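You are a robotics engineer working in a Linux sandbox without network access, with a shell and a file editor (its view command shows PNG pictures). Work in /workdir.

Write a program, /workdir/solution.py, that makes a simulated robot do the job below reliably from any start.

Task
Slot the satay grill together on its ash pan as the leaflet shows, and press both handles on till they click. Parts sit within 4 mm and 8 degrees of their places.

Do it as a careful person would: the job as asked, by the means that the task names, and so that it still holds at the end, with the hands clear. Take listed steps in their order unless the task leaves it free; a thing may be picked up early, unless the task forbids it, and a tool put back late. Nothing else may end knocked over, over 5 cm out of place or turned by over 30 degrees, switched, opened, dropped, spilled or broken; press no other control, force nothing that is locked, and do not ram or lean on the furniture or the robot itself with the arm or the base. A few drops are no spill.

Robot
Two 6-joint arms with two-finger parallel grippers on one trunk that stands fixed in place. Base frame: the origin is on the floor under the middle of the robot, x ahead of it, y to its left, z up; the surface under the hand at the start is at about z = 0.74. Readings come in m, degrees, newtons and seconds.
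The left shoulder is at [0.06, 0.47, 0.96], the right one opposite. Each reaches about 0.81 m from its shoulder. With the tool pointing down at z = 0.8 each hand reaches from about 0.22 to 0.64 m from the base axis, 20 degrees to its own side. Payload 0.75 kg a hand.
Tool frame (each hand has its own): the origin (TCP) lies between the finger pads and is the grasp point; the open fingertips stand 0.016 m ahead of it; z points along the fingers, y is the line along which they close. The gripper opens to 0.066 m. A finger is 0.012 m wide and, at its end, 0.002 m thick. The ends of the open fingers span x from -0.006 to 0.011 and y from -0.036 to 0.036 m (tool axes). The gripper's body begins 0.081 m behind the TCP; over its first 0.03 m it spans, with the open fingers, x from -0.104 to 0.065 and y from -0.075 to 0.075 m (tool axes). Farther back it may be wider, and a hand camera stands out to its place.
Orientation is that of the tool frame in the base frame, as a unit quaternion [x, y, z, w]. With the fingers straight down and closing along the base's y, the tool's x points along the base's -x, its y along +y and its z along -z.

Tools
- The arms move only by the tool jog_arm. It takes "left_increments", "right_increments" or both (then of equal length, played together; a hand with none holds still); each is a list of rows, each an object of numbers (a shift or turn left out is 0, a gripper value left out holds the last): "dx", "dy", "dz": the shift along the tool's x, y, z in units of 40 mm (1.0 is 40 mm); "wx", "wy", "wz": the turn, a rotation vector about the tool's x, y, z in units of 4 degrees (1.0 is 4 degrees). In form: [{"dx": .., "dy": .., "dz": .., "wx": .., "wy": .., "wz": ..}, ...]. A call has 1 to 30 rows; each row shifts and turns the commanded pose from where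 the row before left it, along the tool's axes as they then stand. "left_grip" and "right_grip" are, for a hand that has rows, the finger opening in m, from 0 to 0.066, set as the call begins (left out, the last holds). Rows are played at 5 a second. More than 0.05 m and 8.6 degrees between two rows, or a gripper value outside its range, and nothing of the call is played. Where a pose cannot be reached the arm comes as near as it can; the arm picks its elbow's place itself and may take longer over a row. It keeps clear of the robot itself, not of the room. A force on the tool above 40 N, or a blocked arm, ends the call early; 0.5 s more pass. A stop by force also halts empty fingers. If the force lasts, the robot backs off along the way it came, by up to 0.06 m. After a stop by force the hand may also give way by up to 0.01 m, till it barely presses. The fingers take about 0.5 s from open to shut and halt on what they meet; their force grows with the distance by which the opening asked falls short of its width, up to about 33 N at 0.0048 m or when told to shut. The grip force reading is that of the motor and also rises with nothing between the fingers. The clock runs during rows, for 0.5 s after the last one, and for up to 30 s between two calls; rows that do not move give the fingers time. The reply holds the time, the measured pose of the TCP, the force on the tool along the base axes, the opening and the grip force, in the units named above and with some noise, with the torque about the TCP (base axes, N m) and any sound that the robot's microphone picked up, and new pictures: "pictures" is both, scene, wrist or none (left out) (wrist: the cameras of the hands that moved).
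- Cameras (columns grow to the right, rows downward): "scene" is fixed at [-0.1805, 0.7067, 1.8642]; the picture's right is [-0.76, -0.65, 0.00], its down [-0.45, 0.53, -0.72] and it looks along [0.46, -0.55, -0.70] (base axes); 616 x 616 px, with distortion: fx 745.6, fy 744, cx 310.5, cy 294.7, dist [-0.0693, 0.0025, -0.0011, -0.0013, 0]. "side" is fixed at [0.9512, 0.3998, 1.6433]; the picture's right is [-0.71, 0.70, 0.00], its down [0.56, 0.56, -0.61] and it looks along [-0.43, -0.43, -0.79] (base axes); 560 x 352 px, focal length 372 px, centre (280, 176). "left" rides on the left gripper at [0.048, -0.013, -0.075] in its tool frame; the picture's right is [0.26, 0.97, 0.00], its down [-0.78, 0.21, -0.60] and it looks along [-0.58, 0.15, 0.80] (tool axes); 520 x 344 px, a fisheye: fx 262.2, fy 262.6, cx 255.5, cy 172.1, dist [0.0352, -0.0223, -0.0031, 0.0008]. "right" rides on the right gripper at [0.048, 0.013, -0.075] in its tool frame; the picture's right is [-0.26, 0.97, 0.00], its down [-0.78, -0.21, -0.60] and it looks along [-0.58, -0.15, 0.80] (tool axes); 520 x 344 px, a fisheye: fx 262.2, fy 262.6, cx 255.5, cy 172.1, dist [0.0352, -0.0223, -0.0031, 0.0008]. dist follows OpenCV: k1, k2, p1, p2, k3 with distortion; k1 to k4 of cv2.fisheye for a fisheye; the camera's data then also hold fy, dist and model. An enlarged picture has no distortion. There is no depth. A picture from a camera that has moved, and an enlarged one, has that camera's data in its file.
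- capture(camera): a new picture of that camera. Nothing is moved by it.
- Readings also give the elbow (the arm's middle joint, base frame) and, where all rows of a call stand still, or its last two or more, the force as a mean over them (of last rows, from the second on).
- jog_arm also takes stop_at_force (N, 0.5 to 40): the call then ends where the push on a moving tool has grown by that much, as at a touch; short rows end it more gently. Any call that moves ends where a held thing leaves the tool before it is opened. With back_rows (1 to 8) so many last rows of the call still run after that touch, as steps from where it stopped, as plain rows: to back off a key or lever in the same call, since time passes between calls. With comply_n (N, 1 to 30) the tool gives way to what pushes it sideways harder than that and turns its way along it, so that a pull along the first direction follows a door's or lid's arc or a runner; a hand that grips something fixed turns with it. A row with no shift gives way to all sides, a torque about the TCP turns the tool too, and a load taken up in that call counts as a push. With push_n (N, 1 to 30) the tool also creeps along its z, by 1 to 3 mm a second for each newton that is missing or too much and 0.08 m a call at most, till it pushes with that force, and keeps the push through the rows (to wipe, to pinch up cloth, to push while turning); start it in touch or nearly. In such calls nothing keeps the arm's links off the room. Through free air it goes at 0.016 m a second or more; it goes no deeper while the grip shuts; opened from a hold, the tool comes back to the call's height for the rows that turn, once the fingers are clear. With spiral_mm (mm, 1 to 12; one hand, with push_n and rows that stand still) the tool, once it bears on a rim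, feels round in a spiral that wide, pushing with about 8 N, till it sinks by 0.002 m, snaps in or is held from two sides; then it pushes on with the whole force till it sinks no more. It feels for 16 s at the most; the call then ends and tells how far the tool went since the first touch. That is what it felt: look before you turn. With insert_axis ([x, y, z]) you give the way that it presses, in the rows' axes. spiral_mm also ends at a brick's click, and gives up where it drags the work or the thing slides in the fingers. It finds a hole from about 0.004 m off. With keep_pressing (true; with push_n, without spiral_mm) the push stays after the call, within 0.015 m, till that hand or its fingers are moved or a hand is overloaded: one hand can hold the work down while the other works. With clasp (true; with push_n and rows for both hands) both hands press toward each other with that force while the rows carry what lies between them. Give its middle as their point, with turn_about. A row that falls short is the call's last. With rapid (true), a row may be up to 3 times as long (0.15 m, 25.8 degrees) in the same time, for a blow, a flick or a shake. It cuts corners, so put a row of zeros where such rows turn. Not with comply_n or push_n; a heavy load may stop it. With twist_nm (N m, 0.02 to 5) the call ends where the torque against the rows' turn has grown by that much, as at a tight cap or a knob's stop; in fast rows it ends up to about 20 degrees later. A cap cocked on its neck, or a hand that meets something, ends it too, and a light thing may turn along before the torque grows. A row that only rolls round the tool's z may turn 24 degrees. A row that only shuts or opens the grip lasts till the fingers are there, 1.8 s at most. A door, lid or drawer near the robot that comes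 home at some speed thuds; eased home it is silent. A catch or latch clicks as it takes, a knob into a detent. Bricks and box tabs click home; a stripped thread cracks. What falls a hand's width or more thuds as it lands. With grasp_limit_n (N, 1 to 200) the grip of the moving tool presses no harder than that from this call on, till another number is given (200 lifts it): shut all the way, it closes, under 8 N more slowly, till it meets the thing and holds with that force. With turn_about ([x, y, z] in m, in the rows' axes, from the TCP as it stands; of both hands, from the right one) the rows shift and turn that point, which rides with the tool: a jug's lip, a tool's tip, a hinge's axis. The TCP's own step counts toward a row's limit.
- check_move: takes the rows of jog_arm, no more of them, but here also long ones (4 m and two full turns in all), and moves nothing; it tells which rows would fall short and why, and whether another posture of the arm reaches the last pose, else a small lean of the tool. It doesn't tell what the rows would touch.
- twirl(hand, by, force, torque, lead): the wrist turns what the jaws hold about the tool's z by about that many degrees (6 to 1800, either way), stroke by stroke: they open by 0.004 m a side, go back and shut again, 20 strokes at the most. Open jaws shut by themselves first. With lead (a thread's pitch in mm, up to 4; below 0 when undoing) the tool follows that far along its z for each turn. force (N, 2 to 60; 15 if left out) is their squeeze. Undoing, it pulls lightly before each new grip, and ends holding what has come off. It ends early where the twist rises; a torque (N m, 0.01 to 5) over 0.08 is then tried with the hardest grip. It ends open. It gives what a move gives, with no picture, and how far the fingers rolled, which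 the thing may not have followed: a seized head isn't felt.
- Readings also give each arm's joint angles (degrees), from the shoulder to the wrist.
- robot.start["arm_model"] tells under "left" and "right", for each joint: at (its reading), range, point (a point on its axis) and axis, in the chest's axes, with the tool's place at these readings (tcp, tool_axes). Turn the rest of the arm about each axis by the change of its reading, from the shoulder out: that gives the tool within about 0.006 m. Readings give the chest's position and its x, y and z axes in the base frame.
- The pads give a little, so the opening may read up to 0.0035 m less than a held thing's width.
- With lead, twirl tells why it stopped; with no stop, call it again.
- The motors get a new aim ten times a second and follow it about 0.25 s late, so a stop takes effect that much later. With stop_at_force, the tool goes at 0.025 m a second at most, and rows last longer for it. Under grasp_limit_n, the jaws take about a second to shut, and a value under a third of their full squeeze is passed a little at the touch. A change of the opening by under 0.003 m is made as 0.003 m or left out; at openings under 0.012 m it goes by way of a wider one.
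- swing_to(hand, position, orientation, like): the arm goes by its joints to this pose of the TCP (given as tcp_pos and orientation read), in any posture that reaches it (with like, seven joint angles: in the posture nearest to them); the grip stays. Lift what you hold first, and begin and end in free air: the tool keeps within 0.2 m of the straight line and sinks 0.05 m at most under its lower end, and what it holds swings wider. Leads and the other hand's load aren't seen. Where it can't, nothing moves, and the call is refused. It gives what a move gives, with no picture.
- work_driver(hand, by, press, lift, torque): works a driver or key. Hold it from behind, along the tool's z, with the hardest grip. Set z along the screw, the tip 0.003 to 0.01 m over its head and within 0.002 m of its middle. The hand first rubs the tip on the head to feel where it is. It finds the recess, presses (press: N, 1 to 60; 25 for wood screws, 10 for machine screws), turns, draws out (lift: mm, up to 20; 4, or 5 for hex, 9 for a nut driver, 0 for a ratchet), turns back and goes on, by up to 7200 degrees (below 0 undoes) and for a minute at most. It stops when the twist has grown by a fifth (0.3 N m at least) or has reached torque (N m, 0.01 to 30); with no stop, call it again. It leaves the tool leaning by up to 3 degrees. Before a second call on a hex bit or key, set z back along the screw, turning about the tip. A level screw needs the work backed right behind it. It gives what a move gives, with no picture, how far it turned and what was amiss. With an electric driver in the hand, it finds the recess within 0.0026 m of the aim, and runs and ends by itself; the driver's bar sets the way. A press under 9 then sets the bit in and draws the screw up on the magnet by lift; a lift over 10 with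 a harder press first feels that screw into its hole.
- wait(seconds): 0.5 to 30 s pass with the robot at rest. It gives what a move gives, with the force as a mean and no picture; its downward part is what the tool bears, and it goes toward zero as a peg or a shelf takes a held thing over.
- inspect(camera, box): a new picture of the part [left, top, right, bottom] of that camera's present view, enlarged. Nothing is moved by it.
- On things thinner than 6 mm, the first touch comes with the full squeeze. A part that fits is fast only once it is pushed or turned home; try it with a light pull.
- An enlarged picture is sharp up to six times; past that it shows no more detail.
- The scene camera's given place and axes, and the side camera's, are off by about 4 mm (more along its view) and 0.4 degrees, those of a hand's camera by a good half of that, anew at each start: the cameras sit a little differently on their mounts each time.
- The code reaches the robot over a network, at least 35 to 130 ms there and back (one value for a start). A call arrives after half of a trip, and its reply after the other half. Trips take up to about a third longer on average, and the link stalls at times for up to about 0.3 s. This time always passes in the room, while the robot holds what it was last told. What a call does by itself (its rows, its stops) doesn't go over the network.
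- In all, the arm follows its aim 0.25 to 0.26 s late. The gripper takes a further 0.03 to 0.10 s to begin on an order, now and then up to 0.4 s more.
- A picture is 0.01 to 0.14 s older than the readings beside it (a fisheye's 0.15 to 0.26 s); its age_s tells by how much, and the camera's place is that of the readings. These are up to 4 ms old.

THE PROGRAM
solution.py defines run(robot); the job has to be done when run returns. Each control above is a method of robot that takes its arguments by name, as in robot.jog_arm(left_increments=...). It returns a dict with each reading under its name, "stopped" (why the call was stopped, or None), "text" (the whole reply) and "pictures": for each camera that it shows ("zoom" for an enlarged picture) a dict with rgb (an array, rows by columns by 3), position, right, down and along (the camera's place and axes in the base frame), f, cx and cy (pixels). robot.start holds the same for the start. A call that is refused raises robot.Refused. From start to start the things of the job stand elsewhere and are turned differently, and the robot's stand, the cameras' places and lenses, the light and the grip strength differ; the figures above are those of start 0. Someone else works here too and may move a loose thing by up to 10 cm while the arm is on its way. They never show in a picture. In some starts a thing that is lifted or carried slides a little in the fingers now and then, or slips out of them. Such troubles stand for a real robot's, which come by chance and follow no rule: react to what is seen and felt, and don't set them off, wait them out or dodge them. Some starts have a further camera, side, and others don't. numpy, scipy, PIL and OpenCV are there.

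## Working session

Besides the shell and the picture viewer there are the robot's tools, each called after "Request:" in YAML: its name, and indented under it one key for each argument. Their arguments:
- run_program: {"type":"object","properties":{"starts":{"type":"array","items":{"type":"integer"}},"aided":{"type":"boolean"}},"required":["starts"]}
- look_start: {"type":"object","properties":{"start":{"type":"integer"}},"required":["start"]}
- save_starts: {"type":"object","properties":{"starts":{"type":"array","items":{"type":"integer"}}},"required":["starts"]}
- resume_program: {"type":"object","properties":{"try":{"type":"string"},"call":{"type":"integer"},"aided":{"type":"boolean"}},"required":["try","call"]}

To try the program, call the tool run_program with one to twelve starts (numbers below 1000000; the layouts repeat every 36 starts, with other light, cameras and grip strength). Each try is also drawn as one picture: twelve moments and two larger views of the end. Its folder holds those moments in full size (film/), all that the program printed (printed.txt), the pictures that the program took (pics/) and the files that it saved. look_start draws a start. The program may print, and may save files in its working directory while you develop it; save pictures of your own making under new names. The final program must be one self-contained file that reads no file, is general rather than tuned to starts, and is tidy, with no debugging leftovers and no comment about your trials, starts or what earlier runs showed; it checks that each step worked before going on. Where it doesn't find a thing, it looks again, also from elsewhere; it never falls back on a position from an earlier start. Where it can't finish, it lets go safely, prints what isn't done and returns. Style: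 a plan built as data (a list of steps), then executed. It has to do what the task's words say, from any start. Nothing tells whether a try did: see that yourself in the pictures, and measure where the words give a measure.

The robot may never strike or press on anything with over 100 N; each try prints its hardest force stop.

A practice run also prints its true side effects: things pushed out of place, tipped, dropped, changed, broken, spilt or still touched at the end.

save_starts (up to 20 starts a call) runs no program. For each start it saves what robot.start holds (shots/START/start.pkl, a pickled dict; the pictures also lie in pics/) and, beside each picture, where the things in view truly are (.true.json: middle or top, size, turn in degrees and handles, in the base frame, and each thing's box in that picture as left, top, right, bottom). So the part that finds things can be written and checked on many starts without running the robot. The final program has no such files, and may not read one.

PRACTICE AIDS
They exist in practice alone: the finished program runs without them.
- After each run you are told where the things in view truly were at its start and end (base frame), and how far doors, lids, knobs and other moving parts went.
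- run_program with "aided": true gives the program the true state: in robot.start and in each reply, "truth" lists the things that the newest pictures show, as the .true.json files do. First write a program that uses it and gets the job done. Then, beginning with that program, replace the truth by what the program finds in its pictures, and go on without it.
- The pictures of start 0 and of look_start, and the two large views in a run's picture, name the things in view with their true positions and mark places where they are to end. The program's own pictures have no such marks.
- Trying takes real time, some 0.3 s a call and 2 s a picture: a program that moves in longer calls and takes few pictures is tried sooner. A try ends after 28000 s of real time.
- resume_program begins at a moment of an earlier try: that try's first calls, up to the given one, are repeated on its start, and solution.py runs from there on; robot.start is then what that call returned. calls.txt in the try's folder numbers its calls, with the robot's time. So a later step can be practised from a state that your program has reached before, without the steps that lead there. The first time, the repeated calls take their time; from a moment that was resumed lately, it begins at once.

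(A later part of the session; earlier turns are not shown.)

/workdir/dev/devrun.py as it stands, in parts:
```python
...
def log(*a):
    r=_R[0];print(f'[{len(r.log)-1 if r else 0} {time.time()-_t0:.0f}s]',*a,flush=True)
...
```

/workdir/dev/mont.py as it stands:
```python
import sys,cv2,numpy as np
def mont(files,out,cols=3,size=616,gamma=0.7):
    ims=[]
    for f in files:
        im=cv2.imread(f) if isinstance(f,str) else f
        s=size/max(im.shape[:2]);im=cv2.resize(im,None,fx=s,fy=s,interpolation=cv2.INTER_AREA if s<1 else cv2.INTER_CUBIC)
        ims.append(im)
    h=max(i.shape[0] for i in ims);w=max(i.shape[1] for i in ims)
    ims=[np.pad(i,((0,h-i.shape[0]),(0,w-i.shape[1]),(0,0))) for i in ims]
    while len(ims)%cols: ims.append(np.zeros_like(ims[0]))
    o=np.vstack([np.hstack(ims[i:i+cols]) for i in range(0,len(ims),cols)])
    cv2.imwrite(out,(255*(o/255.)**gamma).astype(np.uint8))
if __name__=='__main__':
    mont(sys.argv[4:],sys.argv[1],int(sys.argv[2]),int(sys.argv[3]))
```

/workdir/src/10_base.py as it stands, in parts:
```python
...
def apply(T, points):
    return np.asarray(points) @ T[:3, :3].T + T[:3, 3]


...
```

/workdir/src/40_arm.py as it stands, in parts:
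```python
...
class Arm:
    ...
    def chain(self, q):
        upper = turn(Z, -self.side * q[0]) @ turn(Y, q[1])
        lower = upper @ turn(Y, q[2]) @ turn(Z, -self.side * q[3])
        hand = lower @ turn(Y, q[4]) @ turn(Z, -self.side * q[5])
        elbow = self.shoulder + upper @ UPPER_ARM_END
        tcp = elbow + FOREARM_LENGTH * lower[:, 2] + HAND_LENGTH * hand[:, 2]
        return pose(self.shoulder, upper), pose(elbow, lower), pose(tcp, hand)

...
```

```bash
cd /workdir; cat src/78_descent.py src/80_job.py
```

```text
# ----------------------------------------------------------------------- letting down

class Descent:
    """Lets the part in a hand down between its guides. Heights are in millimetres above the goal."""

    def __init__(self, arm, goal, entry, inward=0 * Y):
        self.arm, self.part, self.goal, self.entry, self.inward = arm, arm.held, goal, entry, inward
        self.bias = np.zeros(6)

    def height(self):
        return (self.part.pose - self.goal)[2, 3] / MM

    def station(self, height):
        return shifted(self.goal, (height * Z + np.interp(height, *zip(*self.entry.swerve)) * self.inward) * MM)

    def tool(self, height, x=0, y=0):
        return self.station(height) @ twist(self.bias + np.r_[x, y, 0, 0, 0, 0] * MM) @ inverse(self.part.local)

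    def line_up(self):
        """Bring the part right over its guides. Each try comes from above, so that no joint sticks."""
        arm, height = self.arm, self.entry.height + 5
        for attempt in range(5):
            above = self.tool(height + 7)
            path = arm.line(above, 0.007) + arm.line(self.tool(height), 0.004, above)
            arm.follow(path, free=attempt == 0)
            miss = untwist(inverse(self.station(height)) @ self.part.pose)
            log('  line', mmdeg(miss))
            if np.hypot(miss[0], abs(miss[1]) + abs(miss[5]) * self.part.shape.high[0]) < 1.5 * MM and abs(miss[2]) < 3.5 * MM:
                return
            self.bias -= miss * (0.7, 0.7, 0.4, 0.5, 0.5, 0.7) * (attempt > 0)

    def caught(self, height):
        log('  down', round(height), mmdeg(untwist(inverse(self.goal) @ self.part.pose)), self.arm.reply[self.arm.name + '_force'])
        return self.height() > max(height, 0) + 2.2

    def wiggle(self, height, size):
        phases = np.linspace(0, 4 * np.pi, 27)[1:]
        loops = np.c_[np.cos(phases), np.sin(phases)] * np.minimum(1.6 * np.sin(phases / 4), 1)[:, None]
        self.arm.follow([self.arm.joints_for(self.tool(height - size, *xy)) for xy in loops * self.entry.wiggle * size], free=False)

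    def lower(self, floor):
        """Go down to a height, and wiggle the part where it catches. Tells whether it got there."""
        for height in [h for h in self.entry.checks if floor + 2 < h < self.height()] + [floor]:
            if self.arm.follow(self.arm.line(self.tool(height), 0.004), free=False):
                return False
            sizes = [1.5, 1]
            while self.caught(height):
                if not sizes:
                    return False
                self.wiggle(height, sizes.pop())
        return True


# ----------------------------------------------------------------------------- the job

def misplacement(part, T):
    """How far a part is from a pose, and by what angle, whichever way round it may be."""
    middle = pose(part.shape.middle)
    return min((gap(part.pose @ middle @ same, T @ middle) for same in SAME[part.kind]), key=lambda miss: miss[1])


def slip_doubt(part, millimetres=1.5, degrees=2.5):
    """Doubt about a part that may have slid and turned between the pads."""
    return carried(spread((millimetres, 0.4, millimetres), (0.8, degrees, 0.8)), part.local)


class Fitter:
    """Carries out the steps of the plan."""

    def __init__(self, robot):
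        self.cell, self.fitted = Cell(robot), {}
        self.stock = Stock(self.cell, self.fitted)
        self.work, self.origin, self.clicked = None, None, set()

    def prepare(self):
        cell = self.cell
        cell.withdraw()
        cell.find_board()
        for arm in cell.arms:
            cell.calibrate(arm)
            cell.withdraw()
        self.stock.complete()

    # Where a part belongs.

    def place(self, step):
        return self.cell.pan.pose @ pose(np.multiply(step.place, MM), turn(Z, step.yaw))

    def seat(self, step):
        """The step's place, moved along with its supports as they truly stand."""
        place = self.place(step)
        if not step.supports:
            return place
        points, shifts = [], []
        for name in step.supports:
            support, due = self.fitted[name], self.place(STEPS[name])
            stands = min((support.pose @ half for half in HALF_TURNS), key=lambda T: gap(T, due)[1])
            if len(step.supports) == 1:
                return stands @ inverse(due) @ place
            point = np.clip(apply(inverse(due) @ place, ENTRIES[step.kind].height * MM * Z), support.shape.low, support.shape.high)
            points.append((apply(due, point) - place[:3, 3]) * (1, 1, 0))
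            shifts.append(apply(stands, point) - apply(due, point))
        yaw = np.cross(points, shifts)[:, 2].sum() / np.square(points).sum()
        return shifted(place, np.mean(shifts, 0) * (1, 1, 0)) @ turned(Z, yaw / DEG)

    def engaged(self, step, part):
        """Tells whether a part is already between the guides of the step's seat."""
        x, y, z = (apply(inverse(self.place(step)) @ part.pose, part.shape.middle) - part.shape.middle) / MM
        near = np.hypot(x, y) < 8 and -3 < z < ENTRIES[step.kind].height - 3.5
        return part in self.clicked or near and misplacement(part, self.place(step))[1] < 9

    # Looking.

    def observe(self, arms, part, doubt, centre, others=()):
        """Measure these hands, a part, and the fitted parts that matter to it. Tells whether the part was seen."""
        cell, before = self.cell, part.local
        views = cell.look(arms, centre, max(0.075, 0.6 * np.linalg.norm(part.shape.high - part.shape.low)) + 0.02)
        doubts = {self.fitted[name]: spread((1.2, 0.5, 0.4), (1.0, 0.3, 0.5)) for name in others}
        cell.measure(views, arms, {**doubts, part: doubt, cell.pan: level_doubt(cell.pan.pose, 0.2, 0.05, 0.01, 0.01)})
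        if part.match < 0.6:
            first = part.local, part.seen, part.match
            part.local, part.doubt = before, 16 * doubt
            fit(views, cell.bodies(), [part], [part], guesses=80, rounds=5)
            if part.match < first[2] + 0.1:
                part.local, part.seen, part.match = first
        log('  see', part.kind, round(part.seen), round(part.match, 2), mmdeg(untwist(inverse(before) @ part.local)), [(round(v.seen), round(v.match, 2)) for v in views], 'trim', *[(arm.hand.pose - arm.modelled(arm.joints, arm.errors))[:3, 3] / MM for arm in arms])
        snap(part.kind, views, cell.bodies())
        return part.match > 0.45

    def lose(self, part):
        """Forget a part that is not where it was thought to be, and seek it from there."""
        log('LOST', part.kind)
        self.cell.parts.remove(part)
        self.work = None
        self.stock.complete(part.pose[:3, 3])

    # Handling.

    def grasp(self, hold):
        """Shut the fingers on a part, which lines it up with the pads."""
        arm, part = hold.arm, hold.part
        arm.rest(4, grip=0)
        log('grasp', arm.name, part.kind, arm.opening / MM, mmdeg(untwist(inverse(arm.hand.pose) @ hold.where @ hold.grip)))
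        if not max(hold.width - 4 * MM, hold.width / 2) < arm.opening < hold.width + 4 * MM:
            arm.rest(3, grip=hold.opening)
            raise Trouble(f"the {arm.name} hand does not get hold of the {part.kind}")
        miss = untwist(inverse(arm.hand.pose) @ hold.where @ hold.grip)
        part.parent, part.local = arm.hand, twist(miss * (1, 0, 1, 0, 1, 0)) @ inverse(hold.grip)
        arm.held, arm.held_width, self.work = part, hold.width, part

    def release(self, arm, opening):
        if arm.held.parent is arm.hand:
            arm.held.attach(self.cell.board)
        arm.held = None
        arm.rest(3, grip=opening)

    def back_away(self, arm, direction):
        """Move straight on till the hand and its load are clear or the arm is at its end. Tells whether it could."""
        goal = start = arm.hand.pose
        for length in np.arange(0.004, 0.16, 0.004):
            T = shifted(start, length * direction)
            if arm.strain(T) > max(12, arm.strain(start)):
                break
            goal = T
            if all(self.cell.room(arm, arm.joints_for(T), opening, enough=0.02) >= 0.02 for opening in (0, None)):
                break
        arm.follow(arm.line(goal, 0.01), free=False)
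        return gap(arm.hand.pose, goal)[0] < 0.01

    def close_in(self, hold, direction, watchers, doubt):
        """Bring the open fingers round a part, looking on the way. Gives the hold as it has then to be."""
        cell, arm, part = self.cell, hold.arm, hold.part
        offset = inverse(part.pose) @ hold.where
        opening = min(hold.opening + 2 * abs((inverse(offset @ hold.grip) @ hold.grip)[1, 3]), WIDE_OPEN)
        cell.travel(arm, arm.joints_for(shifted(hold.where @ hold.grip, 0.045 * direction)), grip=opening)
        if not self.observe([arm] + watchers, part, doubt, apply(part.pose, part.shape.middle)):
            return None
        tool = part.pose @ offset @ hold.grip
        if max(np.divide(gap(tool, hold.where @ hold.grip), (0.008, 6))) > 1 + 2 * len(watchers):
            raise Trouble(f"the {part.kind} has moved")
        cell.glide(arm, shifted(tool, 0.033 * direction), within=3 * MM)
        arm.follow(arm.line(shifted(tool, 8 * MM * direction), 0.01), free=False)
        cell.glide(arm, tool, 0.005, 2 * MM, tries=2, free=False)
        return hold._replace(where=part.pose @ offset)

    def pick(self, step, hold):
        arm, part, out = hold.arm, hold.part, way_out(hold.where @ hold.grip)
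        final = self.close_in(hold, out, [], level_doubt(part.pose, 2, 2, 0.4, 0.6))
        if final is None:
            return self.lose(part)
        engaged = self.engaged(step, part)
        if not engaged:
            self.origin = part.pose
        self.grasp(final)
        if not engaged and not self.back_away(arm, Z):
            arm.follow(arm.line(final.where @ hold.grip, 0.005), free=False)
            self.release(arm, hold.opening)
            part.pose = self.origin
            raise Trouble(f"the {part.kind} does not come loose")

    def hand_over(self, hold):
        cell, part, taker = self.cell, hold.part, hold.arm
        giver = cell.other(taker)
        cell.travel(giver, giver.joints_for(hold.where @ inverse(part.local)))
        giver.rest()
        final = self.close_in(hold._replace(where=part.pose), -(part.pose @ hold.grip)[:3, 2], [giver], slip_doubt(part))
        if final is None:
            raise Trouble(f"the {part.kind} is not seen in the {giver.name} hand")
        self.grasp(final)
        self.release(giver, giver.held_width + 0.022)
        self.back_away(giver, -giver.hand.pose[:3, 2])

    def put_down(self, hold):
        cell, arm, part = self.cell, hold.arm, hold.part
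        cell.travel(arm, arm.joints_for(shifted(hold.where, 0.025 * Z) @ hold.grip))
        self.observe([arm], part, slip_doubt(part), part.pose[:3, 3])
        Descent(arm, hold.where, ONTO_THE_BOARD).lower(-1.5)
        self.release(arm, hold.opening)
        part.pose = hold.where
        self.back_away(arm, way_out(arm.hand.pose))

    def put_in(self, step, hold):
        """Bring the held part over its seat, line it up by sight, let it down, and let go."""
        cell, arm, part = self.cell, hold.arm, hold.part
        watcher, offset, entry = cell.other(arm), inverse(self.seat(step)) @ hold.where, ENTRIES[step.kind]
        lift, inward = offset[2, 3] * Z, -np.sign(step.place[1]) * cell.pan.pose[:3, 1]
        descent, arm.heard_click = Descent(arm, shifted(hold.where, -lift), entry, inward), False
        if not self.engaged(step, part):
            cell.travel(arm, arm.joints_for(descent.tool(entry.height + 14)))
            arm.rest()
        lower_edges = apply(part.pose, part.shape.skin[part.shape.skin[:, 2] < 0.02][::4])
        arms = [arm, watcher][:1 + cell.aim_camera(watcher, lower_edges, lambda d: 5 * (d[:, 2] - 0.6) ** 2,
                                                   [arm.joints_for(hold.where @ hold.grip)])]
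        for _ in range(5):
            seen = self.observe(arms, part, slip_doubt(part), descent.station(entry.height)[:3, 3], step.supports)
            engaged = seen and self.engaged(step, part)
            descent.goal = shifted((self.place(step) if engaged else self.seat(step)) @ offset, -lift)
            if not engaged:
                if not seen or max(np.divide(gap(inverse(part.local), hold.grip), (0.008, 6))) > 1:
                    raise Trouble(f"the {part.kind} has slid in the fingers")
                descent.line_up()
            looks = [h for h in entry.looks if lift[2] / MM < h < descent.height() - 5]
            arrived = descent.lower(max(looks, default=lift[2] / MM - 1.5))
            if arrived and not looks or arm.heard_click:
                break
            if not arrived:
                arm.follow(arm.line(shifted(arm.hand.pose, 0.01 * Z), 0.005), free=False)
        else:
            raise Trouble(f"the {step.name} does not go in")
        arm.rest(2)
        self.release(arm, hold.opening)
        part.pose = min((self.place(step) @ half for half in HALF_TURNS), key=lambda T: gap(T, descent.goal)[1])
        self.back_away(arm, way_out(arm.hand.pose))
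        self.verify(step, part, arms)

    def press(self, step, handle):
        """Press on a handle's top with the shut fingertips, harder and harder, till it clicks."""
        tables = [Holds(self.cell, arm, handle, PRESSES, [handle.pose], 0, 0.045) for arm in self.cell.arms]
        holds = cheapest([(directly, table, table) for table in tables])
        if not holds:
            raise Trouble(f"no hand reaches the top of the {step.name}")
        hold = self.close_in(holds[0]._replace(opening=0), Z, [], spread(1.5, 1.5))
        if hold is None:
            raise Trouble(f"the {step.name} is not seen on its tab")
        arm = hold.arm
        arm.heard_click = False
        for force in range(8, 37, 4):
            stopped = arm.bear_down(hold.where @ hold.grip, [force - 2, force, force])
            sunk = apply(inverse(hold.where) @ arm.hand.pose, FINGERTIP) - apply(hold.grip, FINGERTIP)
            log('  press', force, sunk / MM, arm.reply[arm.name + '_force'])
            if stopped or arm.heard_click or np.abs(sunk).max() > 8 * MM:
                break
        arm.rest(2)
        self.back_away(arm, Z)
        arm.rest(2, grip=WIDE_OPEN)
        self.verify(step, handle, [arm])

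    def verify(self, step, part, arms):
        """See whether a part that the first of these hands has just left sits in its place."""
        if arms[0].heard_click and step.kind == "handle":
            self.clicked.add(part)
        if not self.observe(arms, part, spread(1.5, 1.5), apply(part.pose, part.shape.middle), step.supports):
            return self.lose(part)
        distance, angle = misplacement(part, self.place(step))
        log('PLACED', step.name, '%.1f mm %.1f deg' % (distance / MM, angle), mmdeg(untwist(inverse(self.cell.pan.pose) @ part.pose))[:3])
        if distance < 2.5 * MM and angle < 4 and (part in self.clicked or step.kind != "handle"):
            self.fitted[step.name], self.work = part, None

    def resting_places(self, part):
        """Endings at which a part can be left for a while."""
        places = [self.origin @ half for half in HALF_TURNS] if "plate" in part.kind else free_spots(self.cell, part)
        return [(T, 0, 0.04) for T in places]

    def pass_on(self, hold):
        """Hand the held part over, or lay it down, as this hold asks."""
        arm = hold.arm if hold.arm.held else self.cell.other(hold.arm)
        if self.cell.room(arm, arm.joints) < 0.01:
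            self.back_away(arm, Z)
        (self.put_down if arm is hold.arm else self.hand_over)(hold)

    def advance(self, step):
        """Do the next thing that brings a part for this step nearer to its seat."""
        cell, place = self.cell, self.place(step)
        if not self.work and not self.stock.loose(step.kind):
            self.stock.complete()
        loose = self.stock.loose(step.kind)
        part = self.work or next((p for p in loose if misplacement(p, place)[0] < 0.018), None) or easiest(cell, loose)
        if not part:
            raise Trouble(f"no {step.kind} is within reach")
        engaged = self.engaged(step, part)
        if engaged and step.kind == "handle" and part in loose and part not in self.clicked:
            return self.press(step, part)
        holds = choose_way(cell, part, [ending for ending in endings(step.kind, self.seat(step))
                                        if not engaged or gap(ending[0], part.pose)[1] < 90])
        if holds and len(holds) == 1:
            return self.put_in(step, holds[0])
        if not holds and not ("plate" in step.kind and part in loose):
            holds = choose_way(cell, part, self.resting_places(part))
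        if not holds:
            raise Trouble(f"the {step.kind} cannot be brought to its place")
        return self.pick(step, holds[0]) if part in loose else self.pass_on(holds[0])

    def recover(self, step):
        """After a trouble: get the hands free, and take note of what has slipped out of them."""
        for arm in self.cell.arms:
            part = arm.held
            if part and arm.opening < 0.4 * arm.held_width:
                self.release(arm, 0.02)
                self.back_away(arm, Z)
                below = [T for T in (self.origin, self.seat(step)) if np.linalg.norm((T - part.pose)[:2, 3]) < 0.03]
                if below:
                    part.pose = below[0]
                else:
                    self.lose(part)
            elif self.cell.room(arm, arm.joints) < 0.01:
                self.back_away(arm, Z)

    def carry_out(self, step):
        troubles, troubled = 0, False
        log('STEP', step.name, 't', self.cell.arms[0].reply['t'])
        for _ in range(24):
            dump(self, f'state_{len(_R[0].log) - 1}.pkl')
            try:
                if troubled:
                    self.recover(step)
                troubled = False
                self.advance(step)
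            except Trouble as trouble:
                log('TROUBLE', trouble)
                troubles, troubled = troubles + 1, True
                if troubles > 5:
                    raise
            if step.name in self.fitted:
                return
        raise Trouble(f"the {step.name} does not come to sit")

    def audit(self):
        """Look the whole grill over; steps whose parts have left their places count as not done."""
        cell = self.cell
        for arm in cell.arms:
            cell.aim_camera(arm, apply(cell.pan.pose, PATCH * (0.5, 0.5, 0) + (0, arm.side * 0.04, 0.1)),
                            lambda d: 5 * (d[:, 2] - 0.8) ** 2)
        views = cell.look(cell.arms, apply(cell.pan.pose, 0.06 * Z), 0.17)
        cell.measure(views, cell.arms, {part: spread(1.2, 1) for part in self.fitted.values()})
        snap('audit', views, cell.bodies())
        for name, part in list(self.fitted.items()):
            distance, angle = misplacement(part, self.place(STEPS[name]))
            log('AUDIT', name, round(part.seen), round(part.match, 2), '%.1f mm %.1f deg' % (distance / MM, angle))
            if distance > 3.3 * MM or angle > 6.5 or part.seen > 20 and part.match < 0.35:
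                del self.fitted[name]

    def put_back(self):
        """Bring a part that is still in a hand to where it can be left."""
        for _ in range(2):
            holds = any(arm.held for arm in self.cell.arms) and choose_way(self.cell, self.work, self.resting_places(self.work))
            if holds:
                self.pass_on(holds[0])

    def let_go(self):
        """Set a part that is still in a hand down on whatever is under it."""
        for arm in self.cell.arms:
            if arm.held:
                stations = [shifted(arm.hand.pose, -depth * Z) for depth in np.arange(0, 0.4, 0.002)]
                touch = next((T for T in stations if self.cell.room(arm, arm.joints_for(T)) < MM), stations[0])
                arm.follow(arm.line(touch, 0.008), free=False)
                self.release(arm, min(arm.held_width + 0.014, WIDE_OPEN))
                self.back_away(arm, way_out(arm.hand.pose))


def run(robot):
    fitter = Fitter(robot)

    def assemble():
        fitter.prepare()
        for _ in range(3):
            steps = [step for step in PLAN if step.name not in fitter.fitted]
            for step in steps:
                fitter.carry_out(step)
            if steps:
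                fitter.audit()

    for stage in (assemble, fitter.put_back, fitter.let_go, fitter.cell.withdraw):
        try:
            stage()
        except (Trouble, robot.Refused) as trouble:
            print("Trouble:", trouble)
    undone = [step.name for step in PLAN if step.name not in fitter.fitted]
    print("Not in place: " + ", ".join(undone) if undone else "The grill is together and both handles have clicked.")
```

```bash
cd /workdir; cat src/60_grips.py src/75_stock.py
```

```text
# ------------------------------------------------------------------------------ grips

Grips = namedtuple("Grips", "poses widths costs")
# The gripper as balls in the tool's x-z plane: x, z and radius.
BALLS = np.array([(3, 9, 9), (0, -15, 17), (0, -48, 30), (0, -95, 42), (48, -90, 30), (-72, -114, 42),
                  (0, -160, 40), (0, -205, 48)]) * MM


def face_grips(shape, points):
    """Grips on a plate's faces at these points, from every side on which its edge is near."""
    for (x, z), lean in itertools.product(points, range(-180, 180, 10)):
        T = tool_pose((x * MM, 0, z * MM), 0, lean)
        tip, behind = shape.outside(apply(T, np.outer((13, -42), Z * MM))).min(1)
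        if tip < 0.1 * MM and behind > 2.5 * MM:
            yield T, 3, 0


def tip_grips(points, leans, heading, width, cost=0.0):
    """Grips that bring the lower corner of the fingertips to the height of these points."""
    for (x, z), lean in itertools.product(points, leans):
        height = z + FINGER_HALF_WIDTH * abs(np.sin(lean * DEG))
        yield tool_pose((x * MM, 0, height * MM), heading, lean) @ pose(-FINGERTIP * Z), width, cost


def rolled_grips(shape, roll):
    """Grips from above on a block that lies rolled over."""
    _, width, height = np.abs(roll[:3, :3] @ (shape.high - shape.low))
    lying = pose(height / 2 * Z) @ roll @ pose(-shape.middle)
    for T, *rest in tip_grips(mirrored((0, 4), (21, 4)), range(-48, 49, 12), 0, width / MM):
        yield inverse(lying) @ T, *rest


def collect(kind, *lists):
    """Each grip with the hand either way round. It costs the more, the harder the part's weight turns it."""
    rows = [(T @ flip @ pose(-FINGERTIP * X), width * MM, cost)
            for T, width, cost in itertools.chain(*lists) for flip in HALF_TURNS]
    poses, widths, costs = map(np.array, zip(*rows))
    offsets = (poses @ pose(12 * MM * Z + FINGERTIP * X))[:, 0, 3]
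    return Grips(poses, widths, costs + (offsets / 0.06) ** 2 + (offsets * WEIGHTS[kind] / 0.075) ** 4)


def mirrored(*points):
    return sorted({(s * x, z) for x, z in points for s in SIGNS})


GRIPS = {kind: collect(kind, *lists) for kind, lists in {
    "end plate": [face_grips(SHAPES["end plate"], mirrored((0, 93), (9, 93), (31, 64), (52, 28), (0, 11)))],
    "dividing plate": [face_grips(SHAPES["dividing plate"], mirrored((0, 52), (15, 52), (31, 52), (52, 28), (0, 11)))],
    "side plate": [face_grips(SHAPES["side plate"], mirrored((0, 55), (18, 57), (27, 56), (36, 55), (45, 56), (54, 57)))],
    "grate": [tip_grips(mirrored(point), range(-45, 46, 3), 0, 4, cost)
              for point, cost in (((0, 29), 0), ((0, 34), 1.5), ((8, 34), 4))]
    + [tip_grips([(0, z)], range(-45, 46, 3), 90, 28, cost) for z, cost in ((29, 1), (34, 2))],
    "bar": [tip_grips(mirrored((0, 1.4), (14, 1.4), (28, 1.4), (48, 1.4)), range(-56, 57, 8), 0, 8)],
    "handle": [tip_grips([(0, 6)], range(-48, 49, 6), 0, 22), tip_grips(mirrored((13, 6)), range(-48, 49, 12), 0, 22, 3)]
    + [rolled_grips(SHAPES["handle"], roll) for roll in ROLLS[1:]],
}.items()}
PRESSES = collect("handle", tip_grips([(0, SHAPES["handle"].high[2] / MM)], range(-48, 49, 6), 0, 0))


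def way_out(tools):
    """The direction nearest to straight up in which open fingers come off a part."""
    across = tools[..., :3, 1]
    return unit(Z - across * across[..., 2:] - 0.05 * tools[..., :3, 2] * np.abs(across[..., 2:]))


def crowding(first, second):
    """For each pair out of two stacks of grips on one part, how much the two hands are in each other's way."""
    a, b = (np.einsum("nij,bj->nbi", poses[:, :3], np.c_[np.insert(BALLS[:, :2], 1, 0, 1), np.ones(len(BALLS))])
            for poses in (first, second))
    room = np.min([cdist(a[:, i], b[:, j]) - BALLS[i, 2] - BALLS[j, 2]
                   for i, j in itertools.product(range(len(BALLS)), repeat=2)], 0)
    return np.where(room > 6 * MM, (12 * MM / np.maximum(room, MM)) ** 2, np.inf)


Hold = namedtuple("Hold", "arm part where grip width opening")


class Holds:
    """What it costs one arm to hold a part at each of some poses (rows) by each of some grips (columns).

    At first only the arm's reach is counted. Whether the hand has room is checked on demand.
    """

    def __init__(self, cell, arm, part, grips, places, surcharges, rises):
        self.cell, self.arm, self.part, self.grips, self.places = cell, arm, part, grips, np.array(places)
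        tools = (self.places[:, None] @ grips.poses).reshape(-1, 4, 4)
        raised = tools.copy()
        raised[:, :3, 3] += way_out(tools) * np.repeat(np.broadcast_to(rises, len(places)), len(grips.poses))[:, None]
        lowest = (tools[:, 2, [0, 2]] @ BALLS[:, :2].T - BALLS[:, 2])[:, 3:].min(1) + tools[:, 2, 3] - BOARD_TOP
        costs = np.maximum(arm.strain(tools), arm.strain(raised)) + 1.5 * (1 + tools[:, 2, 2])
        costs += np.where(lowest > 0, np.maximum(1 - lowest / 0.06, 0) * 2, np.inf)
        self.costs = costs.reshape(len(places), -1) + np.reshape(surcharges, (-1, 1)) + grips.costs / 2
        self.openings = {}

    def confirm(self, row, column):
        """Tells whether this cost already takes the room into account; from now on it does."""
        if (row, column) in self.openings:
            return True
        cell, arm, place, width = self.cell, self.arm, self.places[row], self.grips.widths[column]
        q = arm.joints_for(place @ self.grips.poses[column])
        bulk = [body for body in arm.gripper + arm.links if body not in arm.tips]
        gone = [self.part] + cell.other(arm).gripper + cell.other(arm).links
        self.openings[row, column], surcharge = None, np.inf
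        room = min(cell.room(arm, q, min(width + 14 * MM, WIDE_OPEN), gone + arm.tips, 15 * MM), clearance(
            [Frame(self.grips.poses[column], shape=PALM)], [Frame(pose(), shape=self.part.shape)]))
        if room > 1.5 * MM:
            for play, least, price in ((28, 0.7, 0), (21, 0.7, 0.1), (14, 0.7, 0.4), (9, 0.7, 1.2), (5, 0.5, 4), (4, -2, 12)):
                opening = min(width + play * MM, WIDE_OPEN)
                if cell.room(arm, q, opening + play * MM / 4, gone + bulk, 2 * MM) > least * MM:
                    self.openings[row, column], surcharge = opening, price + (8 * MM / room) ** 2
                    break
        self.costs[row, column] += surcharge
        return False

    def best(self, column):
        return self, self.costs[:, column].argmin(), column

    def hold(self, row, column):
        return Hold(self.arm, self.part, self.places[row], self.grips.poses[column], self.grips.widths[column],
                    self.openings[row, column])


class InHand:
    """The hold that an arm already has on a part, as a table with one entry that costs nothing."""

    def __init__(self, arm):
        self.arm, self.costs = arm, np.zeros((1, 1))
        self.grips = Grips(inverse(arm.held.local)[None], np.array([arm.held_width]), np.zeros(1))

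    def confirm(self, row, column):
        return True

    def best(self, column):
        return self, 0, column


# Poses of a part's middle, from the board's, at which one hand may pass it to the other.
MEETINGS = np.array([pose((x, y, z), turn(Z, yaw) @ turn(X, tilt) @ turn(Y, roll))
                     for x, y, z in ((-0.12, 0, 0.15), (-0.12, 0.08, 0.15), (-0.11, 0.04, 0.23))
                     for yaw in range(0, 360, 20) for tilt in (0, -30, 30) for roll in range(-180, 180, 20)])


class Meetings:
    """What it costs to pass a part from each grip of one arm (rows) to each grip of the other (columns).

    At first only the room for the two hands is counted. A place to meet is sought on demand.
    """

    def __init__(self, cell, part, source, seat):
        self.cell, self.part, self.tables, self.arm = cell, part, (source, seat), seat.arm
        self.places = cell.board.pose @ MEETINGS @ pose(-part.shape.middle)
        self.costs, self.found, self.strains = crowding(source.grips.poses, seat.grips.poses), {}, {}

    def strain(self, table, column):
        if (table, column) not in self.strains:
            tools = self.places @ table.grips.poses[column]
            self.strains[table, column] = table.arm.strain(tools) + np.maximum(0.5 + tools[:, 2, 2], 0) ** 2
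        return self.strains[table, column]

    def confirm(self, row, column):
        if (row, column) in self.found:
            return True
        source, seat = self.tables
        giver, taker = source.arm, seat.arm
        strains = self.strain(source, row) + self.strain(seat, column) + 0.05 * (1 - self.places[:, 2, 2])
        self.found[row, column], surcharge = None, np.inf
        for k in np.argsort(strains)[:8]:
            giver.posture(giver.joints_for(self.places[k] @ source.grips.poses[row]), 0.025)
            things = [thing for thing in self.cell.things() if thing is not self.part]
            free = (clearance(giver.gripper + giver.links + [Frame(self.places[k], shape=self.part.shape)], things) > 0.02
                    and self.cell.room(taker, taker.joints_for(self.places[k] @ seat.grips.poses[column]), 0.025,
                                       [self.part], 7 * MM) > 6 * MM)
            giver.posture(giver.joints, giver.opening)
            if free:
                self.found[row, column], surcharge = self.places[k], strains[k]
                break
        self.costs[row, column] += surcharge
        return False

    def hold(self, row, column):
        grips = self.tables[1].grips
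        return Hold(self.arm, self.part, self.found[row, column], grips.poses[column], grips.widths[column],
                    min(grips.widths[column] + 0.022, WIDE_OPEN))


# Ways to get a part from its source to its seat. Each gives its least cost and the holds along it.

def directly(source, seat):
    costs = source.costs.min(0) + seat.costs.min(0)
    return costs.min(), [source.best(costs.argmin()), seat.best(costs.argmin())]


def hand_to_hand(source, meetings, seat):
    costs = source.costs.min(0)[:, None] + meetings.costs + seat.costs.min(0)
    first, second = np.unravel_index(costs.argmin(), costs.shape)
    return costs.min() + 2.5, [source.best(first), (meetings, first, second), seat.best(second)]


def by_the_board(source, down, up, seat):
    there, onward = source.costs.min(0) + down.costs, up.costs + seat.costs.min(0)
    costs = there.min(1) + onward.min(1)
    spot = costs.argmin()
    first, second = there[spot].argmin(), onward[spot].argmin()
    return costs.min() + 2.5, [source.best(first), (down, spot, first), (up, spot, second), seat.best(second)]


def cheapest(ways):
    """The holds along the cheapest of these ways, each given as a function and its arguments."""
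    queue = [(0, k) for k in range(len(ways))]
    while queue and queue[0][0] < 80:
        _, k = heapq.heappop(queue)
        cost, entries = ways[k][0](*ways[k][1:])
        entries_by_effort = sorted(entries[::-1], key=lambda entry: isinstance(entry[0], Meetings))
        if cost < 80 and (not queue or cost <= queue[0][0]) and all(t.confirm(*at) for t, *at in entries_by_effort):
            if entries[0][0] is not entries[1][0]: log('way', ways[k][0].__name__, round(cost, 1), describe(entries))
            return [table.hold(*at) for table, *at in entries if not isinstance(table, InHand)]
        heapq.heappush(queue, (cost, k))
    return None


# -------------------------------------------------------------------------- the stock

# Middles of the patches of the table that are searched for parts: first the right half, then all of it.
RIGHT_HALF = [(-0.1, -0.21), (0.08, -0.21), (0.08, -0.38), (-0.1, -0.38)]
WHOLE_TABLE = [(x, y) for y in (-0.48, -0.3, -0.1, 0.1, 0.3, 0.42) for x in (-0.13, 0.13)]
PATCH = np.array([(x, y, 0.01) for x in np.linspace(-0.1, 0.1, 5) for y in np.linspace(-0.1, 0.1, 5)])


class Stock:
    """Keeps track of the parts that lie about."""

    def __init__(self, cell, fitted):
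        self.cell, self.fitted = cell, fitted

    def loose(self, kind=None):
        taken = [*self.fitted.values(), *(arm.held for arm in self.cell.arms)]
        return [part for part in self.cell.parts if part not in taken and kind in (None, part.kind)]

    def missing(self):
        return KIT - Counter(part.kind for part in self.cell.parts)

    def peer(self, points, dislike):
        """A lasting view of some points from the nearer free hand."""
        cell = self.cell
        arm = min(cell.arms, key=lambda arm: (arm.held is not None, np.linalg.norm(arm.shoulder - points.mean(0))))
        cell.aim_camera(arm, points, dislike)
        arm.rest()
        view = cell.picture(arm.name)
        cell.measure([view], [arm], {})
        return view.frozen(cell.limbs(), HAND_DOUBT)

    def search(self, patches):
        """Look these patches over, forget the parts that are gone from there, and find those that are missing."""
        cell = self.cell
        centres = apply(cell.board.pose, np.c_[patches, np.zeros(len(patches))])
        views = [self.peer(centre + PATCH, lambda d: 4 * (1 - d[:, 2])) for centre in centres]
        cell.withdraw()
        views += [cell.close_up(name, centre, 0.16).frozen(cell.limbs(), FIXED_DOUBT)
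                  for centre in centres for name in cell.fixed_cameras]
        for part in self.loose():
            before, part.doubt = part.local, level_doubt(part.pose, 1.5, 1)
            fit(views, cell.things(), [part], [part])
            if part.seen > 10 and part.match < 0.35:
                log('forget', part.kind, part.pose[:3, 3] / MM, part.seen, part.match)
                cell.parts.remove(part)
            part.local = before
        low = np.maximum(centres.min(0) - (0.15, 0.15, 0.012), cell.board.pose[:3, 3] + TABLE.low - 0.02)
        for kind in ("grate", "side plate", "end plate", "dividing plate", "handle", "bar"):
            if self.missing()[kind]:
                hunt = Hunt(kind, views, cell.things(), low, centres.max(0) + (0.19, 0.16, 0.05))
                for _ in range(self.missing()[kind] + 3):
                    part = hunt.next() if self.missing()[kind] else None
                    if part:
                        part.attach(cell.board)
                        cell.parts.append(part)
                        if kind == "handle":
                            self.find_slot(part, views)
        snap('stock', views[:4], cell.things())

    def find_slot(self, handle, views):
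        """Roll a handle's model till its slot is where the real one is; look at its sides if need be."""
        cell, odds = self.cell, []
        for T in sorted((handle.shape.spun(handle.pose, roll) for roll in ROLLS), key=lambda T: T[2, 2]):
            shades = np.array([slot_shade(view, cell.things(), T) for view in views])
            fitting = abs(T[:3, 2] @ handle.pose[:3, 2]) > 0.7
            if np.isnan(shades).all() and fitting and T[2, 2] < 0.7:
                wish = unit(Z - T[:3, 2])
                view = self.peer(apply(T, np.outer((-15, 0, 15), X * MM)), lambda d: 8 * (1 - d @ wish))
                shades = np.array([slot_shade(view, cell.things(), T)])
            log('slot', T[2, 2], fitting, shades)
            odds.append((2 * np.sign((shades > 0.12).sum() - (shades < 0.06).sum()) + fitting + 0.5 * T[2, 2], T))
            if odds[-1][0] > 2:
                break
        handle.pose = max(odds, key=lambda entry: entry[0])[1]

    def complete(self, near=None):
        """Find the parts that are not known: round a point if one is given, and farther afield while any lack."""
        rounds = [RIGHT_HALF, WHOLE_TABLE]
        if near is not None:
            x, y, _ = apply(inverse(self.cell.board.pose), near)
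            rounds[0] = [(x - 0.05, y - 0.04), (x + 0.05, y), (x - 0.03, y + 0.05)]
        for patches in rounds:
            if self.missing():
                self.search(patches)
```

```bash
cd /workdir; cat dev/l.sh dev/q.sh dev/s.sh; cat dev/devrun.py; cat dev/stub.py; cat dev/t11.py
```

```text
#!/bin/bash
# dev/l.sh run from to [exclude] : log lines between call numbers
grep -a '^\[' /workdir/runs/$1/printed.txt | awk -v a=$2 -v b=$3 '{n=substr($1,2)+0} n>=a&&n<=b' | grep -av "${4:-zzz}" | sed 's/\[(.*trim.*//; s/stopped in row \([0-9]*\).*\] \[/STOP \1 [/; s/stopped in row.*/STOP/; s/ [0-9]*s\]/]/' | tr -s ' ' | cut -c1-${5:-150}
#!/bin/bash
# troubles of runs: dev/q.sh 017
for d in /workdir/runs/$1*; do echo "== $(basename $d)"; grep -a 'TROUBLE\|REPLY\|LOST\|Error\|Trouble\|BOARD\|Not in\|grill is\|forget' $d/printed.txt | grep -av "REPLY \['heard: snap'\]" | sed 's/ [0-9]*s\]/]/; s/; the commanded.*//; s/(the readings.*//' | uniq -c | tr -s ' ' | cut -c1-${2:-130}; done
#!/bin/bash
# summary of runs: dev/s.sh 009
for d in /workdir/runs/$1*; do echo "== $d"; grep -a "${2:-PLACED\|TROUBLE\|REPLY\|LOST\|Error\|Trouble}" $d/printed.txt | sed 's/\[(.*trim.*//' | tr -s ' ' | cut -c1-${3:-150}; done
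# dev wrapper: exec'd after lib; logging + recording
_t0=time.time();_R=[None]
def log(*a):
    r=_R[0];print(f'[{len(r.log)-1 if r else 0} {time.time()-_t0:.0f}s]',*a,flush=True)
class Rec:
    def __init__(s,robot):
        s.r=robot;s.log=[('start',{},s.strip(robot.start))];s.start=robot.start;s.Refused=robot.Refused;_R[0]=s
    def strip(s,r):
        d=dict(r);d['pictures']={k:{a:b for a,b in v.items() if a!='rgb'} for k,v in r.get('pictures',{}).items()};return d
    def __getattr__(s,n):
        if n.startswith('__'): raise AttributeError(n)
        f=getattr(s.r,n)
        def g(**k):
            t=time.time();r=f(**k);d=s.strip(r);d['wall']=time.time()-t;s.log.append((n,k,d));return r
        return g
    def save(s): pickle.dump(s.log,open('log.pkl','wb'))
def snap(name,views,bodies,wanted=None):
    if _R[0] is None: return
    ims=[overlay(v,bodies,1.25,wanted) for v in views];mont(ims,f'o{len(_R[0].log)-1:04d}_{name}.jpg'.replace(' ','_'),len(ims),650,0.75)
def wrap(main):
    def run(robot):
        import traceback
        r=Rec(robot)
        try: main(r)
        except Exception: traceback.print_exc(file=sys.stdout)
        r.save();print('\n'*3000)
    return run
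class _P(pickle.Pickler):
    def persistent_id(s,o):
        if isinstance(o,Rec): return ('robot',)
        if isinstance(o,Shape): return ('shape',_shapes().index(o))
        if isinstance(o,np.ndarray) and o.ndim==3 and o.dtype==np.float32 and o.shape[2]==3 and o.shape[0]>300: return ('img',cv2.imencode('.png',o.astype(np.uint8))[1].tobytes())
class _U(pickle.Unpickler):
    def persistent_load(s,p):
        return _R[0] if p[0]=='robot' else _shapes()[p[1]] if p[0]=='shape' else cv2.imdecode(np.frombuffer(p[1],np.uint8),1).astype('f')
def _shapes(): return [*SHAPES.values(),PAN,BOARD,TABLE,KEEP_OUT,*FINGER_TIPS.values(),*FINGER_ROOTS.values(),PALM,FOREARM,UPPER_ARM,LEAFLET,WALL]
def dump(o,f):
    if _R[0] is None: return
    with open(f,'wb') as h:_P(h).dump(o)
def undump(f): return _U(open(f,'rb')).load()
def describe(entries):
    o=[]
    for t,r,c in entries:
        if isinstance(t,InHand): continue
        h=t.hold(r,c);T=h.where@h.grip;g=h.grip@pose(FINGERTIP*X)
        o.append(f"{h.arm.name[0]}#{r} c{t.costs[r,c]:.1f} lean{np.degrees(np.arccos(-T[2,2])):.0f} at({g[0,3]/MM:.0f},{g[2,3]/MM:.0f}) w{h.width/MM:.0f}/{h.opening/MM:.0f} s{h.arm.stretch(T)/MM:.0f} n{len(getattr(t,'openings',None) or t.found)}")
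    return ' | '.join(o)
def job(robot,upto=99,state=None):
    if state:
        f=undump(state);n=int(state.split('_')[-1][:-4]);robot.log+=[robot.log[0]]*n;patch(f)
    else:
        f=Fitter(robot);f.prepare()
    for s in PLAN[:upto]:
        if s.name not in f.fitted: f.carry_out(s)
    dump(f,f'state_{len(robot.log)-1}.pkl');f.cell.withdraw();return f
class Replay:
    """feeds the logged replies of a run, from call n on"""
    Refused=KeyError
    def __init__(s,run,n=0):
        s.L=pickle.load(open(f'/workdir/runs/{run}/log.pkl','rb'));s.n=n;s.run=run
        F={c:iter(sorted(glob.glob(f'/workdir/runs/{run}/pics/*_{c}.png'),key=lambda f:-int(os.path.basename(f).split('_')[0]))) for c in('left','right','scene','side','zoom')}
        for nm,k,d in s.L[::-1]:
            for c,p in d['pictures'].items():
                if 'file' not in p: p['file']=next(F[c],None)
        s.start=s.get(n)
    def get(s,n):
        d=dict(s.L[n][2]);d['pictures']={c:dict(p,rgb=cv2.imread(p['file'])[:,:,::-1].copy()) for c,p in d['pictures'].items() if p['file']};return d
    def __getattr__(s,nm):
        if nm.startswith('__'): raise AttributeError(nm)
        def g(**k):
            s.n+=1
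            if s.n>=len(s.L) or s.L[s.n][0]!=nm: raise SystemExit(f'replay ends at {s.n}')
            return s.get(s.n)
        return g
def log_reply(a):
    x=[l[:260] for l in a.reply['text'].split('\n') if l and not l.startswith(('left','right','chest','t:','stops so far'))]
    if x: log('REPLY',x,a.reply[a.name+'_force'])
def patch(f):
    c=f.cell;f.__dict__.setdefault('clicked',set())
    for a in c.arms: a.__dict__.setdefault('heard_click',False)
    if not hasattr(c,'furniture'): c.furniture=[Frame(pose(),c.board,s,traced=False) for s in (TABLE,WALL,KEEP_OUT)];f.origin=None
import sys;sys.path.insert(0,'/workdir/dev')
import lib
run=lib.wrap(lib.run)
import sys;sys.path.insert(0,'/workdir/dev')
from lib import *
rows=[]
for d in sorted(glob.glob('runs/'+sys.argv[1]+'*')):
    L=pickle.load(open(d+'/log.pkl','rb'))
    for i,(n,k,r) in enumerate(L):
        for h,s in(('left',1),('right',-1)):
            if h+'_increments' in k:
                R=Rotation.from_quat(r[h+'_orientation']).as_matrix();st=np.linalg.norm(np.array(r[h+'_tcp_pos'])-0.1997*R[:,2]-np.add(r['chest position'],L[0][2]['arm_model'][h]['point'][1]))
                rows.append((st,np.linalg.norm(r[h+'_force']),bool(r['stopped'])))
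                if r['stopped']: print(d,i,h,round(st,4),r[h+'_force'],r['stopped'][:60])
rows=np.array(rows)
for a in (.5,.55,.57,.58,.585,.59,.593,.596,.599,.602):
    m=(rows[:,0]>a)&(rows[:,0]<a+.005)
    if m.any(): print(a,m.sum(),rows[m,1].mean().round(),rows[m,1].max().round(),rows[m,2].sum())
```

```bash
cd /workdir; dev/l.sh 017_start4 225 300 'zzzz' 230 | head -110
```

```text
[229] see side plate 117 0.92 [-0.33 -0.15 -1.74 0.07 -0.05 0. ] 
[230] glide right 1 miss 2.39 mm 0.23 deg 
[233] glide right 2 miss 1.29 mm 0.30 deg 
[234] grasp right side plate 2.8 [ 0.96 0.24 -0.47 -0.08 0.33 -0.17]
[236] way directly 23.2 r#6 c23.2 lean50 at(-27,55) w3/31 s596 n2
[237] travel right 11 err [-0.09 0.65 -1.03 -0.57 -0.04 0.24]
[238] aim left 2.7089746283143166 8 [-0.15 0. 0.15]
[240] travel left 30 err [-0.08 -0.06 -0.45 0.88 -0.36 -0.6 ]
[245] see side plate 141 0.91 [-0.02 0.4 0.04 0.27 0.22 0.02] 
[246] REPLY ['STOP 6 [-14.4, -6.7, -0.2]
[246] line [-1.26 0.97 -5.29 0.7 0.69 0.11]
[247] REPLY ['STOP 4 [9.9, 5.0, 0.1]
[247] line [-0.84 2.55 -8.46 0.94 0.63 0.19]
[248] REPLY ['STOP 4 [13.3, 5.7, 0.4]
[248] line [ -1.8 6.81 -17.42 1.75 0.84 0.09]
[249] REPLY ['STOP 7 [5.5, 2.2, -0.8]
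[249] line [ 1.92 -5.58 15.97 -0.34 -0.64 -0.27]
[250] REPLY ['STOP 3 [-23.3, -11.0, 0.2]
[250] line [ -1.88 5.96 -17.4 1.24 0.6 0.05]
[251] REPLY ['STOP 6 [-21.2, -10.2, 0.1]
[252] REPLY ['STOP 6 [11.0, 5.0, -0.9]
[257] see side plate 141 0.66 [ 0.6 -1.3 1.93 -0.65 0.02 -0.27] 
[258] REPLY ['STOP 3 [1.1, 0.1, -0.4]
[258] line [ 0.77 -1.59 -0.75 0.36 -0.1 -0.53]
[259] REPLY ['STOP 5 [1.6, 1.3, 0.6]
[259] line [ 1.09 -3.2 1.41 0.01 -0.15 -0.57]
[260] REPLY ['STOP 4 [-20.5, -9.7, -0.6]
[260] line [ -1.13 3.61 -11.68 1.17 0.49 -0.36]
[261] REPLY ['STOP 7 [-8.4, -3.3, 0.2]
[261] line [ 0.9 -1.13 2.42 -0.45 -0.32 0.6 ]
[262] REPLY ['STOP 3 [12.5, 5.8, 0.3]
[262] line [ -1.38 5.87 -14.03 0.88 0.43 0.53]
[263] REPLY ['STOP 6 [9.4, 5.0, 0.3]
[269] see side plate 143 0.77 [-2.27 1.74 -3.75 0.81 1.19 0.57] 
[270] REPLY ['STOP 3 [13.3, 5.9, -0.7]
[270] line [ 2.41 -1.31 7.95 0.21 -0.46 0.01]
[271] REPLY ['STOP 5 [-17.9, -7.5, 0.5]
[271] line [ 1.15 -1.1 1.4 0.35 -0.16 -0.42]
[272] REPLY ['STOP 5 [-1.3, 0.3, 0.7]
[272] line [ 1.22 -0.86 -1. 0.35 -0.21 -0.45]
[273] REPLY ['STOP 5 [4.5, 2.0, 0.3]
[273] line [ -0.13 6.69 -12.85 1.17 0.18 0.37]
[274] REPLY ['STOP 10 [-16.4, -7.2, 0.1]
[274] line [ 0.97 -11.72 23.91 -2.07 -0.55 -0.22]
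[275] REPLY ['STOP 3 [-18.3, -8.2, 0.1]
[281] see side plate 140 0.92 [ 1.17 -0.39 1.72 -0.1 -0.6 -0.26] 
[282] REPLY ['STOP 3 [-24.6, -11.6, 0.5]
[282] line [ 0.88 -3.54 14.19 -0.22 -0.59 0.15]
[283] REPLY ['STOP 4 [-23.5, -10.8, 0.0]
[283] line [-0.3 -0.17 4.89 0.37 -0.23 0.22]
[284] REPLY ['STOP 4 [8.6, 4.1, 0.2]
[284] line [-0.32 1.56 -1.23 0.35 -0.31 0.48]
[285] REPLY ['STOP 4 [9.4, 4.8, -1.6]
[285] line [ 0.28 4.55 -8.53 0.53 0.14 0.53]
[286] REPLY ['STOP 6 [11.0, 4.5, -0.6]
[286] line [ -0.71 3.88 -10.33 0.55 0.39 0.24]
[287] REPLY ['STOP 4 [11.2, 5.0, -0.3]
[293] see side plate 141 0.9 [-0.12 0.04 -0.16 0.07 0.07 -0.11] 
[294] REPLY ['STOP 4 [12.1, 5.2, 0.2]
[294] line [-0.08 2.53 -5.83 1.09 0.28 -0.52]
[295] REPLY ['STOP 4 [9.4, 4.5, -0.4]
[295] line [-0.78 3.21 -8.07 1.32 0.49 -0.66]
[296] REPLY ['STOP 6 [-17.6, -7.4, -0.5]
[296] line [ 1.57 -7.13 10.93 -1.26 -0.23 -0.57]
[297] REPLY ['STOP 4 [-18.6, -7.9, -0.5]
[297] line [ 1.06 -4.84 4.88 -0.76 -0.07 -0.66]
[298] REPLY ['STOP 3 [7.5, 3.4, 0.7]
[298] line [-0.02 1.19 -5.67 0.2 0.1 -0.27]
[299] REPLY ['STOP 3 [10.7, 5.1, -0.3]
[300] TROUBLE the far side plate does not go in
```

```bash
cd /workdir
cat > dev/t12.py <<'E'
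import sys;sys.path.insert(0,'/workdir/dev')
from lib import *
def jac(arm,q):
    u,l,h=arm.chain(q)
    axes=np.array([-arm.side*Z,u[:3,1],u[:3,1],-arm.side*l[:3,2],l[:3,1],-arm.side*h[:3,2]])
    piv=np.array([arm.shoulder]*2+[l[:3,3]]+[apply(h,-HAND_LENGTH*Z)]*3)
    return np.c_[np.cross(axes,h[:3,3]-piv),axes]
def load(pat):
    rows=[]
    for d in sorted(glob.glob('/workdir/runs/'+pat+'*')):
        L=pickle.load(open(d+'/log.pkl','rb'))
        arms={}
        for h,s in(('left',1),('right',-1)):
            a=Arm.__new__(Arm);a.side=s;a.shoulder=np.add(L[0][2]['chest position'],L[0][2]['arm_model'][h]['point'][1]);arms[h]=a
        for i,(n,k,r) in enumerate(L):
            for h,a in arms.items():
                if h+'_increments' in k:
                    q=np.delete(r[h+'_joint angles'],2);T=a.chain(q)[-1]
                    j=i-1
                    while h+'_joint angles' not in L[j][2]: j-=1
                    q0=np.delete(L[j][2][h+'_joint angles'],2)
                    w=apply(T,-HAND_LENGTH*Z)-a.shoulder;st=np.linalg.norm(w)
                    tau=jac(a,q)@np.r_[r[h+'_force'],r[h+'_ft_torque']]
                    rows.append(dict(run=os.path.basename(d),i=i,h=h,q=q,dq=q-q0,st=st,F=np.array(r[h+'_force']),Fr=np.dot(r[h+'_force'],w/st),tau=tau,stop=r['stopped'],n=len(k[h+'_increments']),text=r['text']))
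    return rows
if __name__=='__main__':
    R=load('017')
    for a in (.3,.4,.5,.54,.56,.57,.575,.58,.585,.59,.595,.6):
        m=[r for r in R if a<r['st']<a+(.005 if a>=.57 else .02) and not r['stop']]
        if m:
            t=np.abs([r['tau'] for r in m]);F=np.array([r['F'] for r in m])
            print(a,len(m),'tau90',np.percentile(t,90,0).round(2),'Fr',np.percentile([r['Fr'] for r in m],[1,10,50,90,99]).round(),'Fz',np.percentile(F[:,2],[5,95]).round(1))
    print([r for r in R if r['stop']][0]['text'])
E
python3 dev/t12.py
```

```text
0.3 43 tau90 [0.87 2.62 2.68 0.54 1.26 0.06] Fr [-8. -4.  1.  8. 10.] Fz [-9.2  5.6]
0.4 70 tau90 [0.8  2.41 3.42 0.35 1.85 0.06] Fr [-11.  -6.  -0.   5.  14.] Fz [-8.1  5.1]
0.5 195 tau90 [1.33 3.21 3.98 0.59 2.82 0.08] Fr [-17. -12.  -0.   8.  19.] Fz [-7.2  4.9]
0.54 560 tau90 [1.74 3.53 4.68 0.56 3.55 0.07] Fr [-21. -17.  -1.  10.  23.] Fz [-6.9  5.3]
0.56 695 tau90 [1.73 3.88 4.88 0.5  3.84 0.06] Fr [-24. -17.  -1.  15.  28.] Fz [-7.3  5.1]
0.57 170 tau90 [1.91 4.09 5.12 0.56 4.06 0.06] Fr [-24. -18.  -2.  15.  27.] Fz [-7.4  5.3]
0.575 123 tau90 [2.5  3.84 5.17 0.61 4.49 0.07] Fr [-25. -18.  -0.  21.  31.] Fz [-7.5  3.4]
0.58 137 tau90 [2.98 3.89 5.02 0.62 4.7  0.07] Fr [-28. -22.  -0.  19.  28.] Fz [-6.4  4. ]
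0.585 58 tau90 [2.8  4.28 5.01 0.68 5.12 0.06] Fr [-28. -20.  -4.  18.  29.] Fz [-7.4  3.1]
0.59 42 tau90 [3.88 4.52 5.26 0.64 4.9  0.1 ] Fr [-29. -25.   3.  26.  33.] Fz [-7.4  3.3]
0.595 53 tau90 [3.56 3.07 3.46 0.7  4.88 0.07] Fr [-26. -15.   9.  28.  34.] Fz [-8.1  1.7]
0.6 17 tau90 [3.28 3.67 2.15 0.95 4.16 0.07] Fr [-22. -10.  11.  23.  27.] Fz [-8.3  0.7]
t: 691.7
left_tcp_pos: [0.4385, 0.1219, 0.9583]
left_orientation: [0.611, 0.738, -0.104, 0.266]
left_force: [1.5, -1.1, 0.8]
left_ft_torque: [0.08, 0.09, -0.09]
left_width: 0.0658
left_finger_force: 0.0
left_joint angles: [37.8, 14.5, 0.0, 97.1, 20.1, 39.1, -53.9]
left_elbow: [0.165, 0.3889, 1.2359]
right_tcp_pos: [0.5143, -0.255, 0.936]
right_orientation: [0.156, 0.986, 0.033, -0.041]
right_force: [2.7, 1.0, 1.1]
right_ft_torque: [-0.05, 0.13, 0.01]
right_width: 0.0
right_finger_force: 25.3
right_joint angles: [23.1, 32.8, 0.0, 65.9, 5.7, 83.3, 40.3]
right_elbow: [0.256, -0.387, 1.1799]
right joints allow a turn about the tool's z of: [130.0, -210.0]
chest position: [0.0001, 0.0001, 0.9599]
chest axes: [[1.0, 0.0, 0.0], [0.0, 1.0, 0.0], [0.0, 0.0, 1.0]]
heard: thud
stopped in row 11 (right hand): the held thing left the tool; the commanded pose is now the measured one
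```

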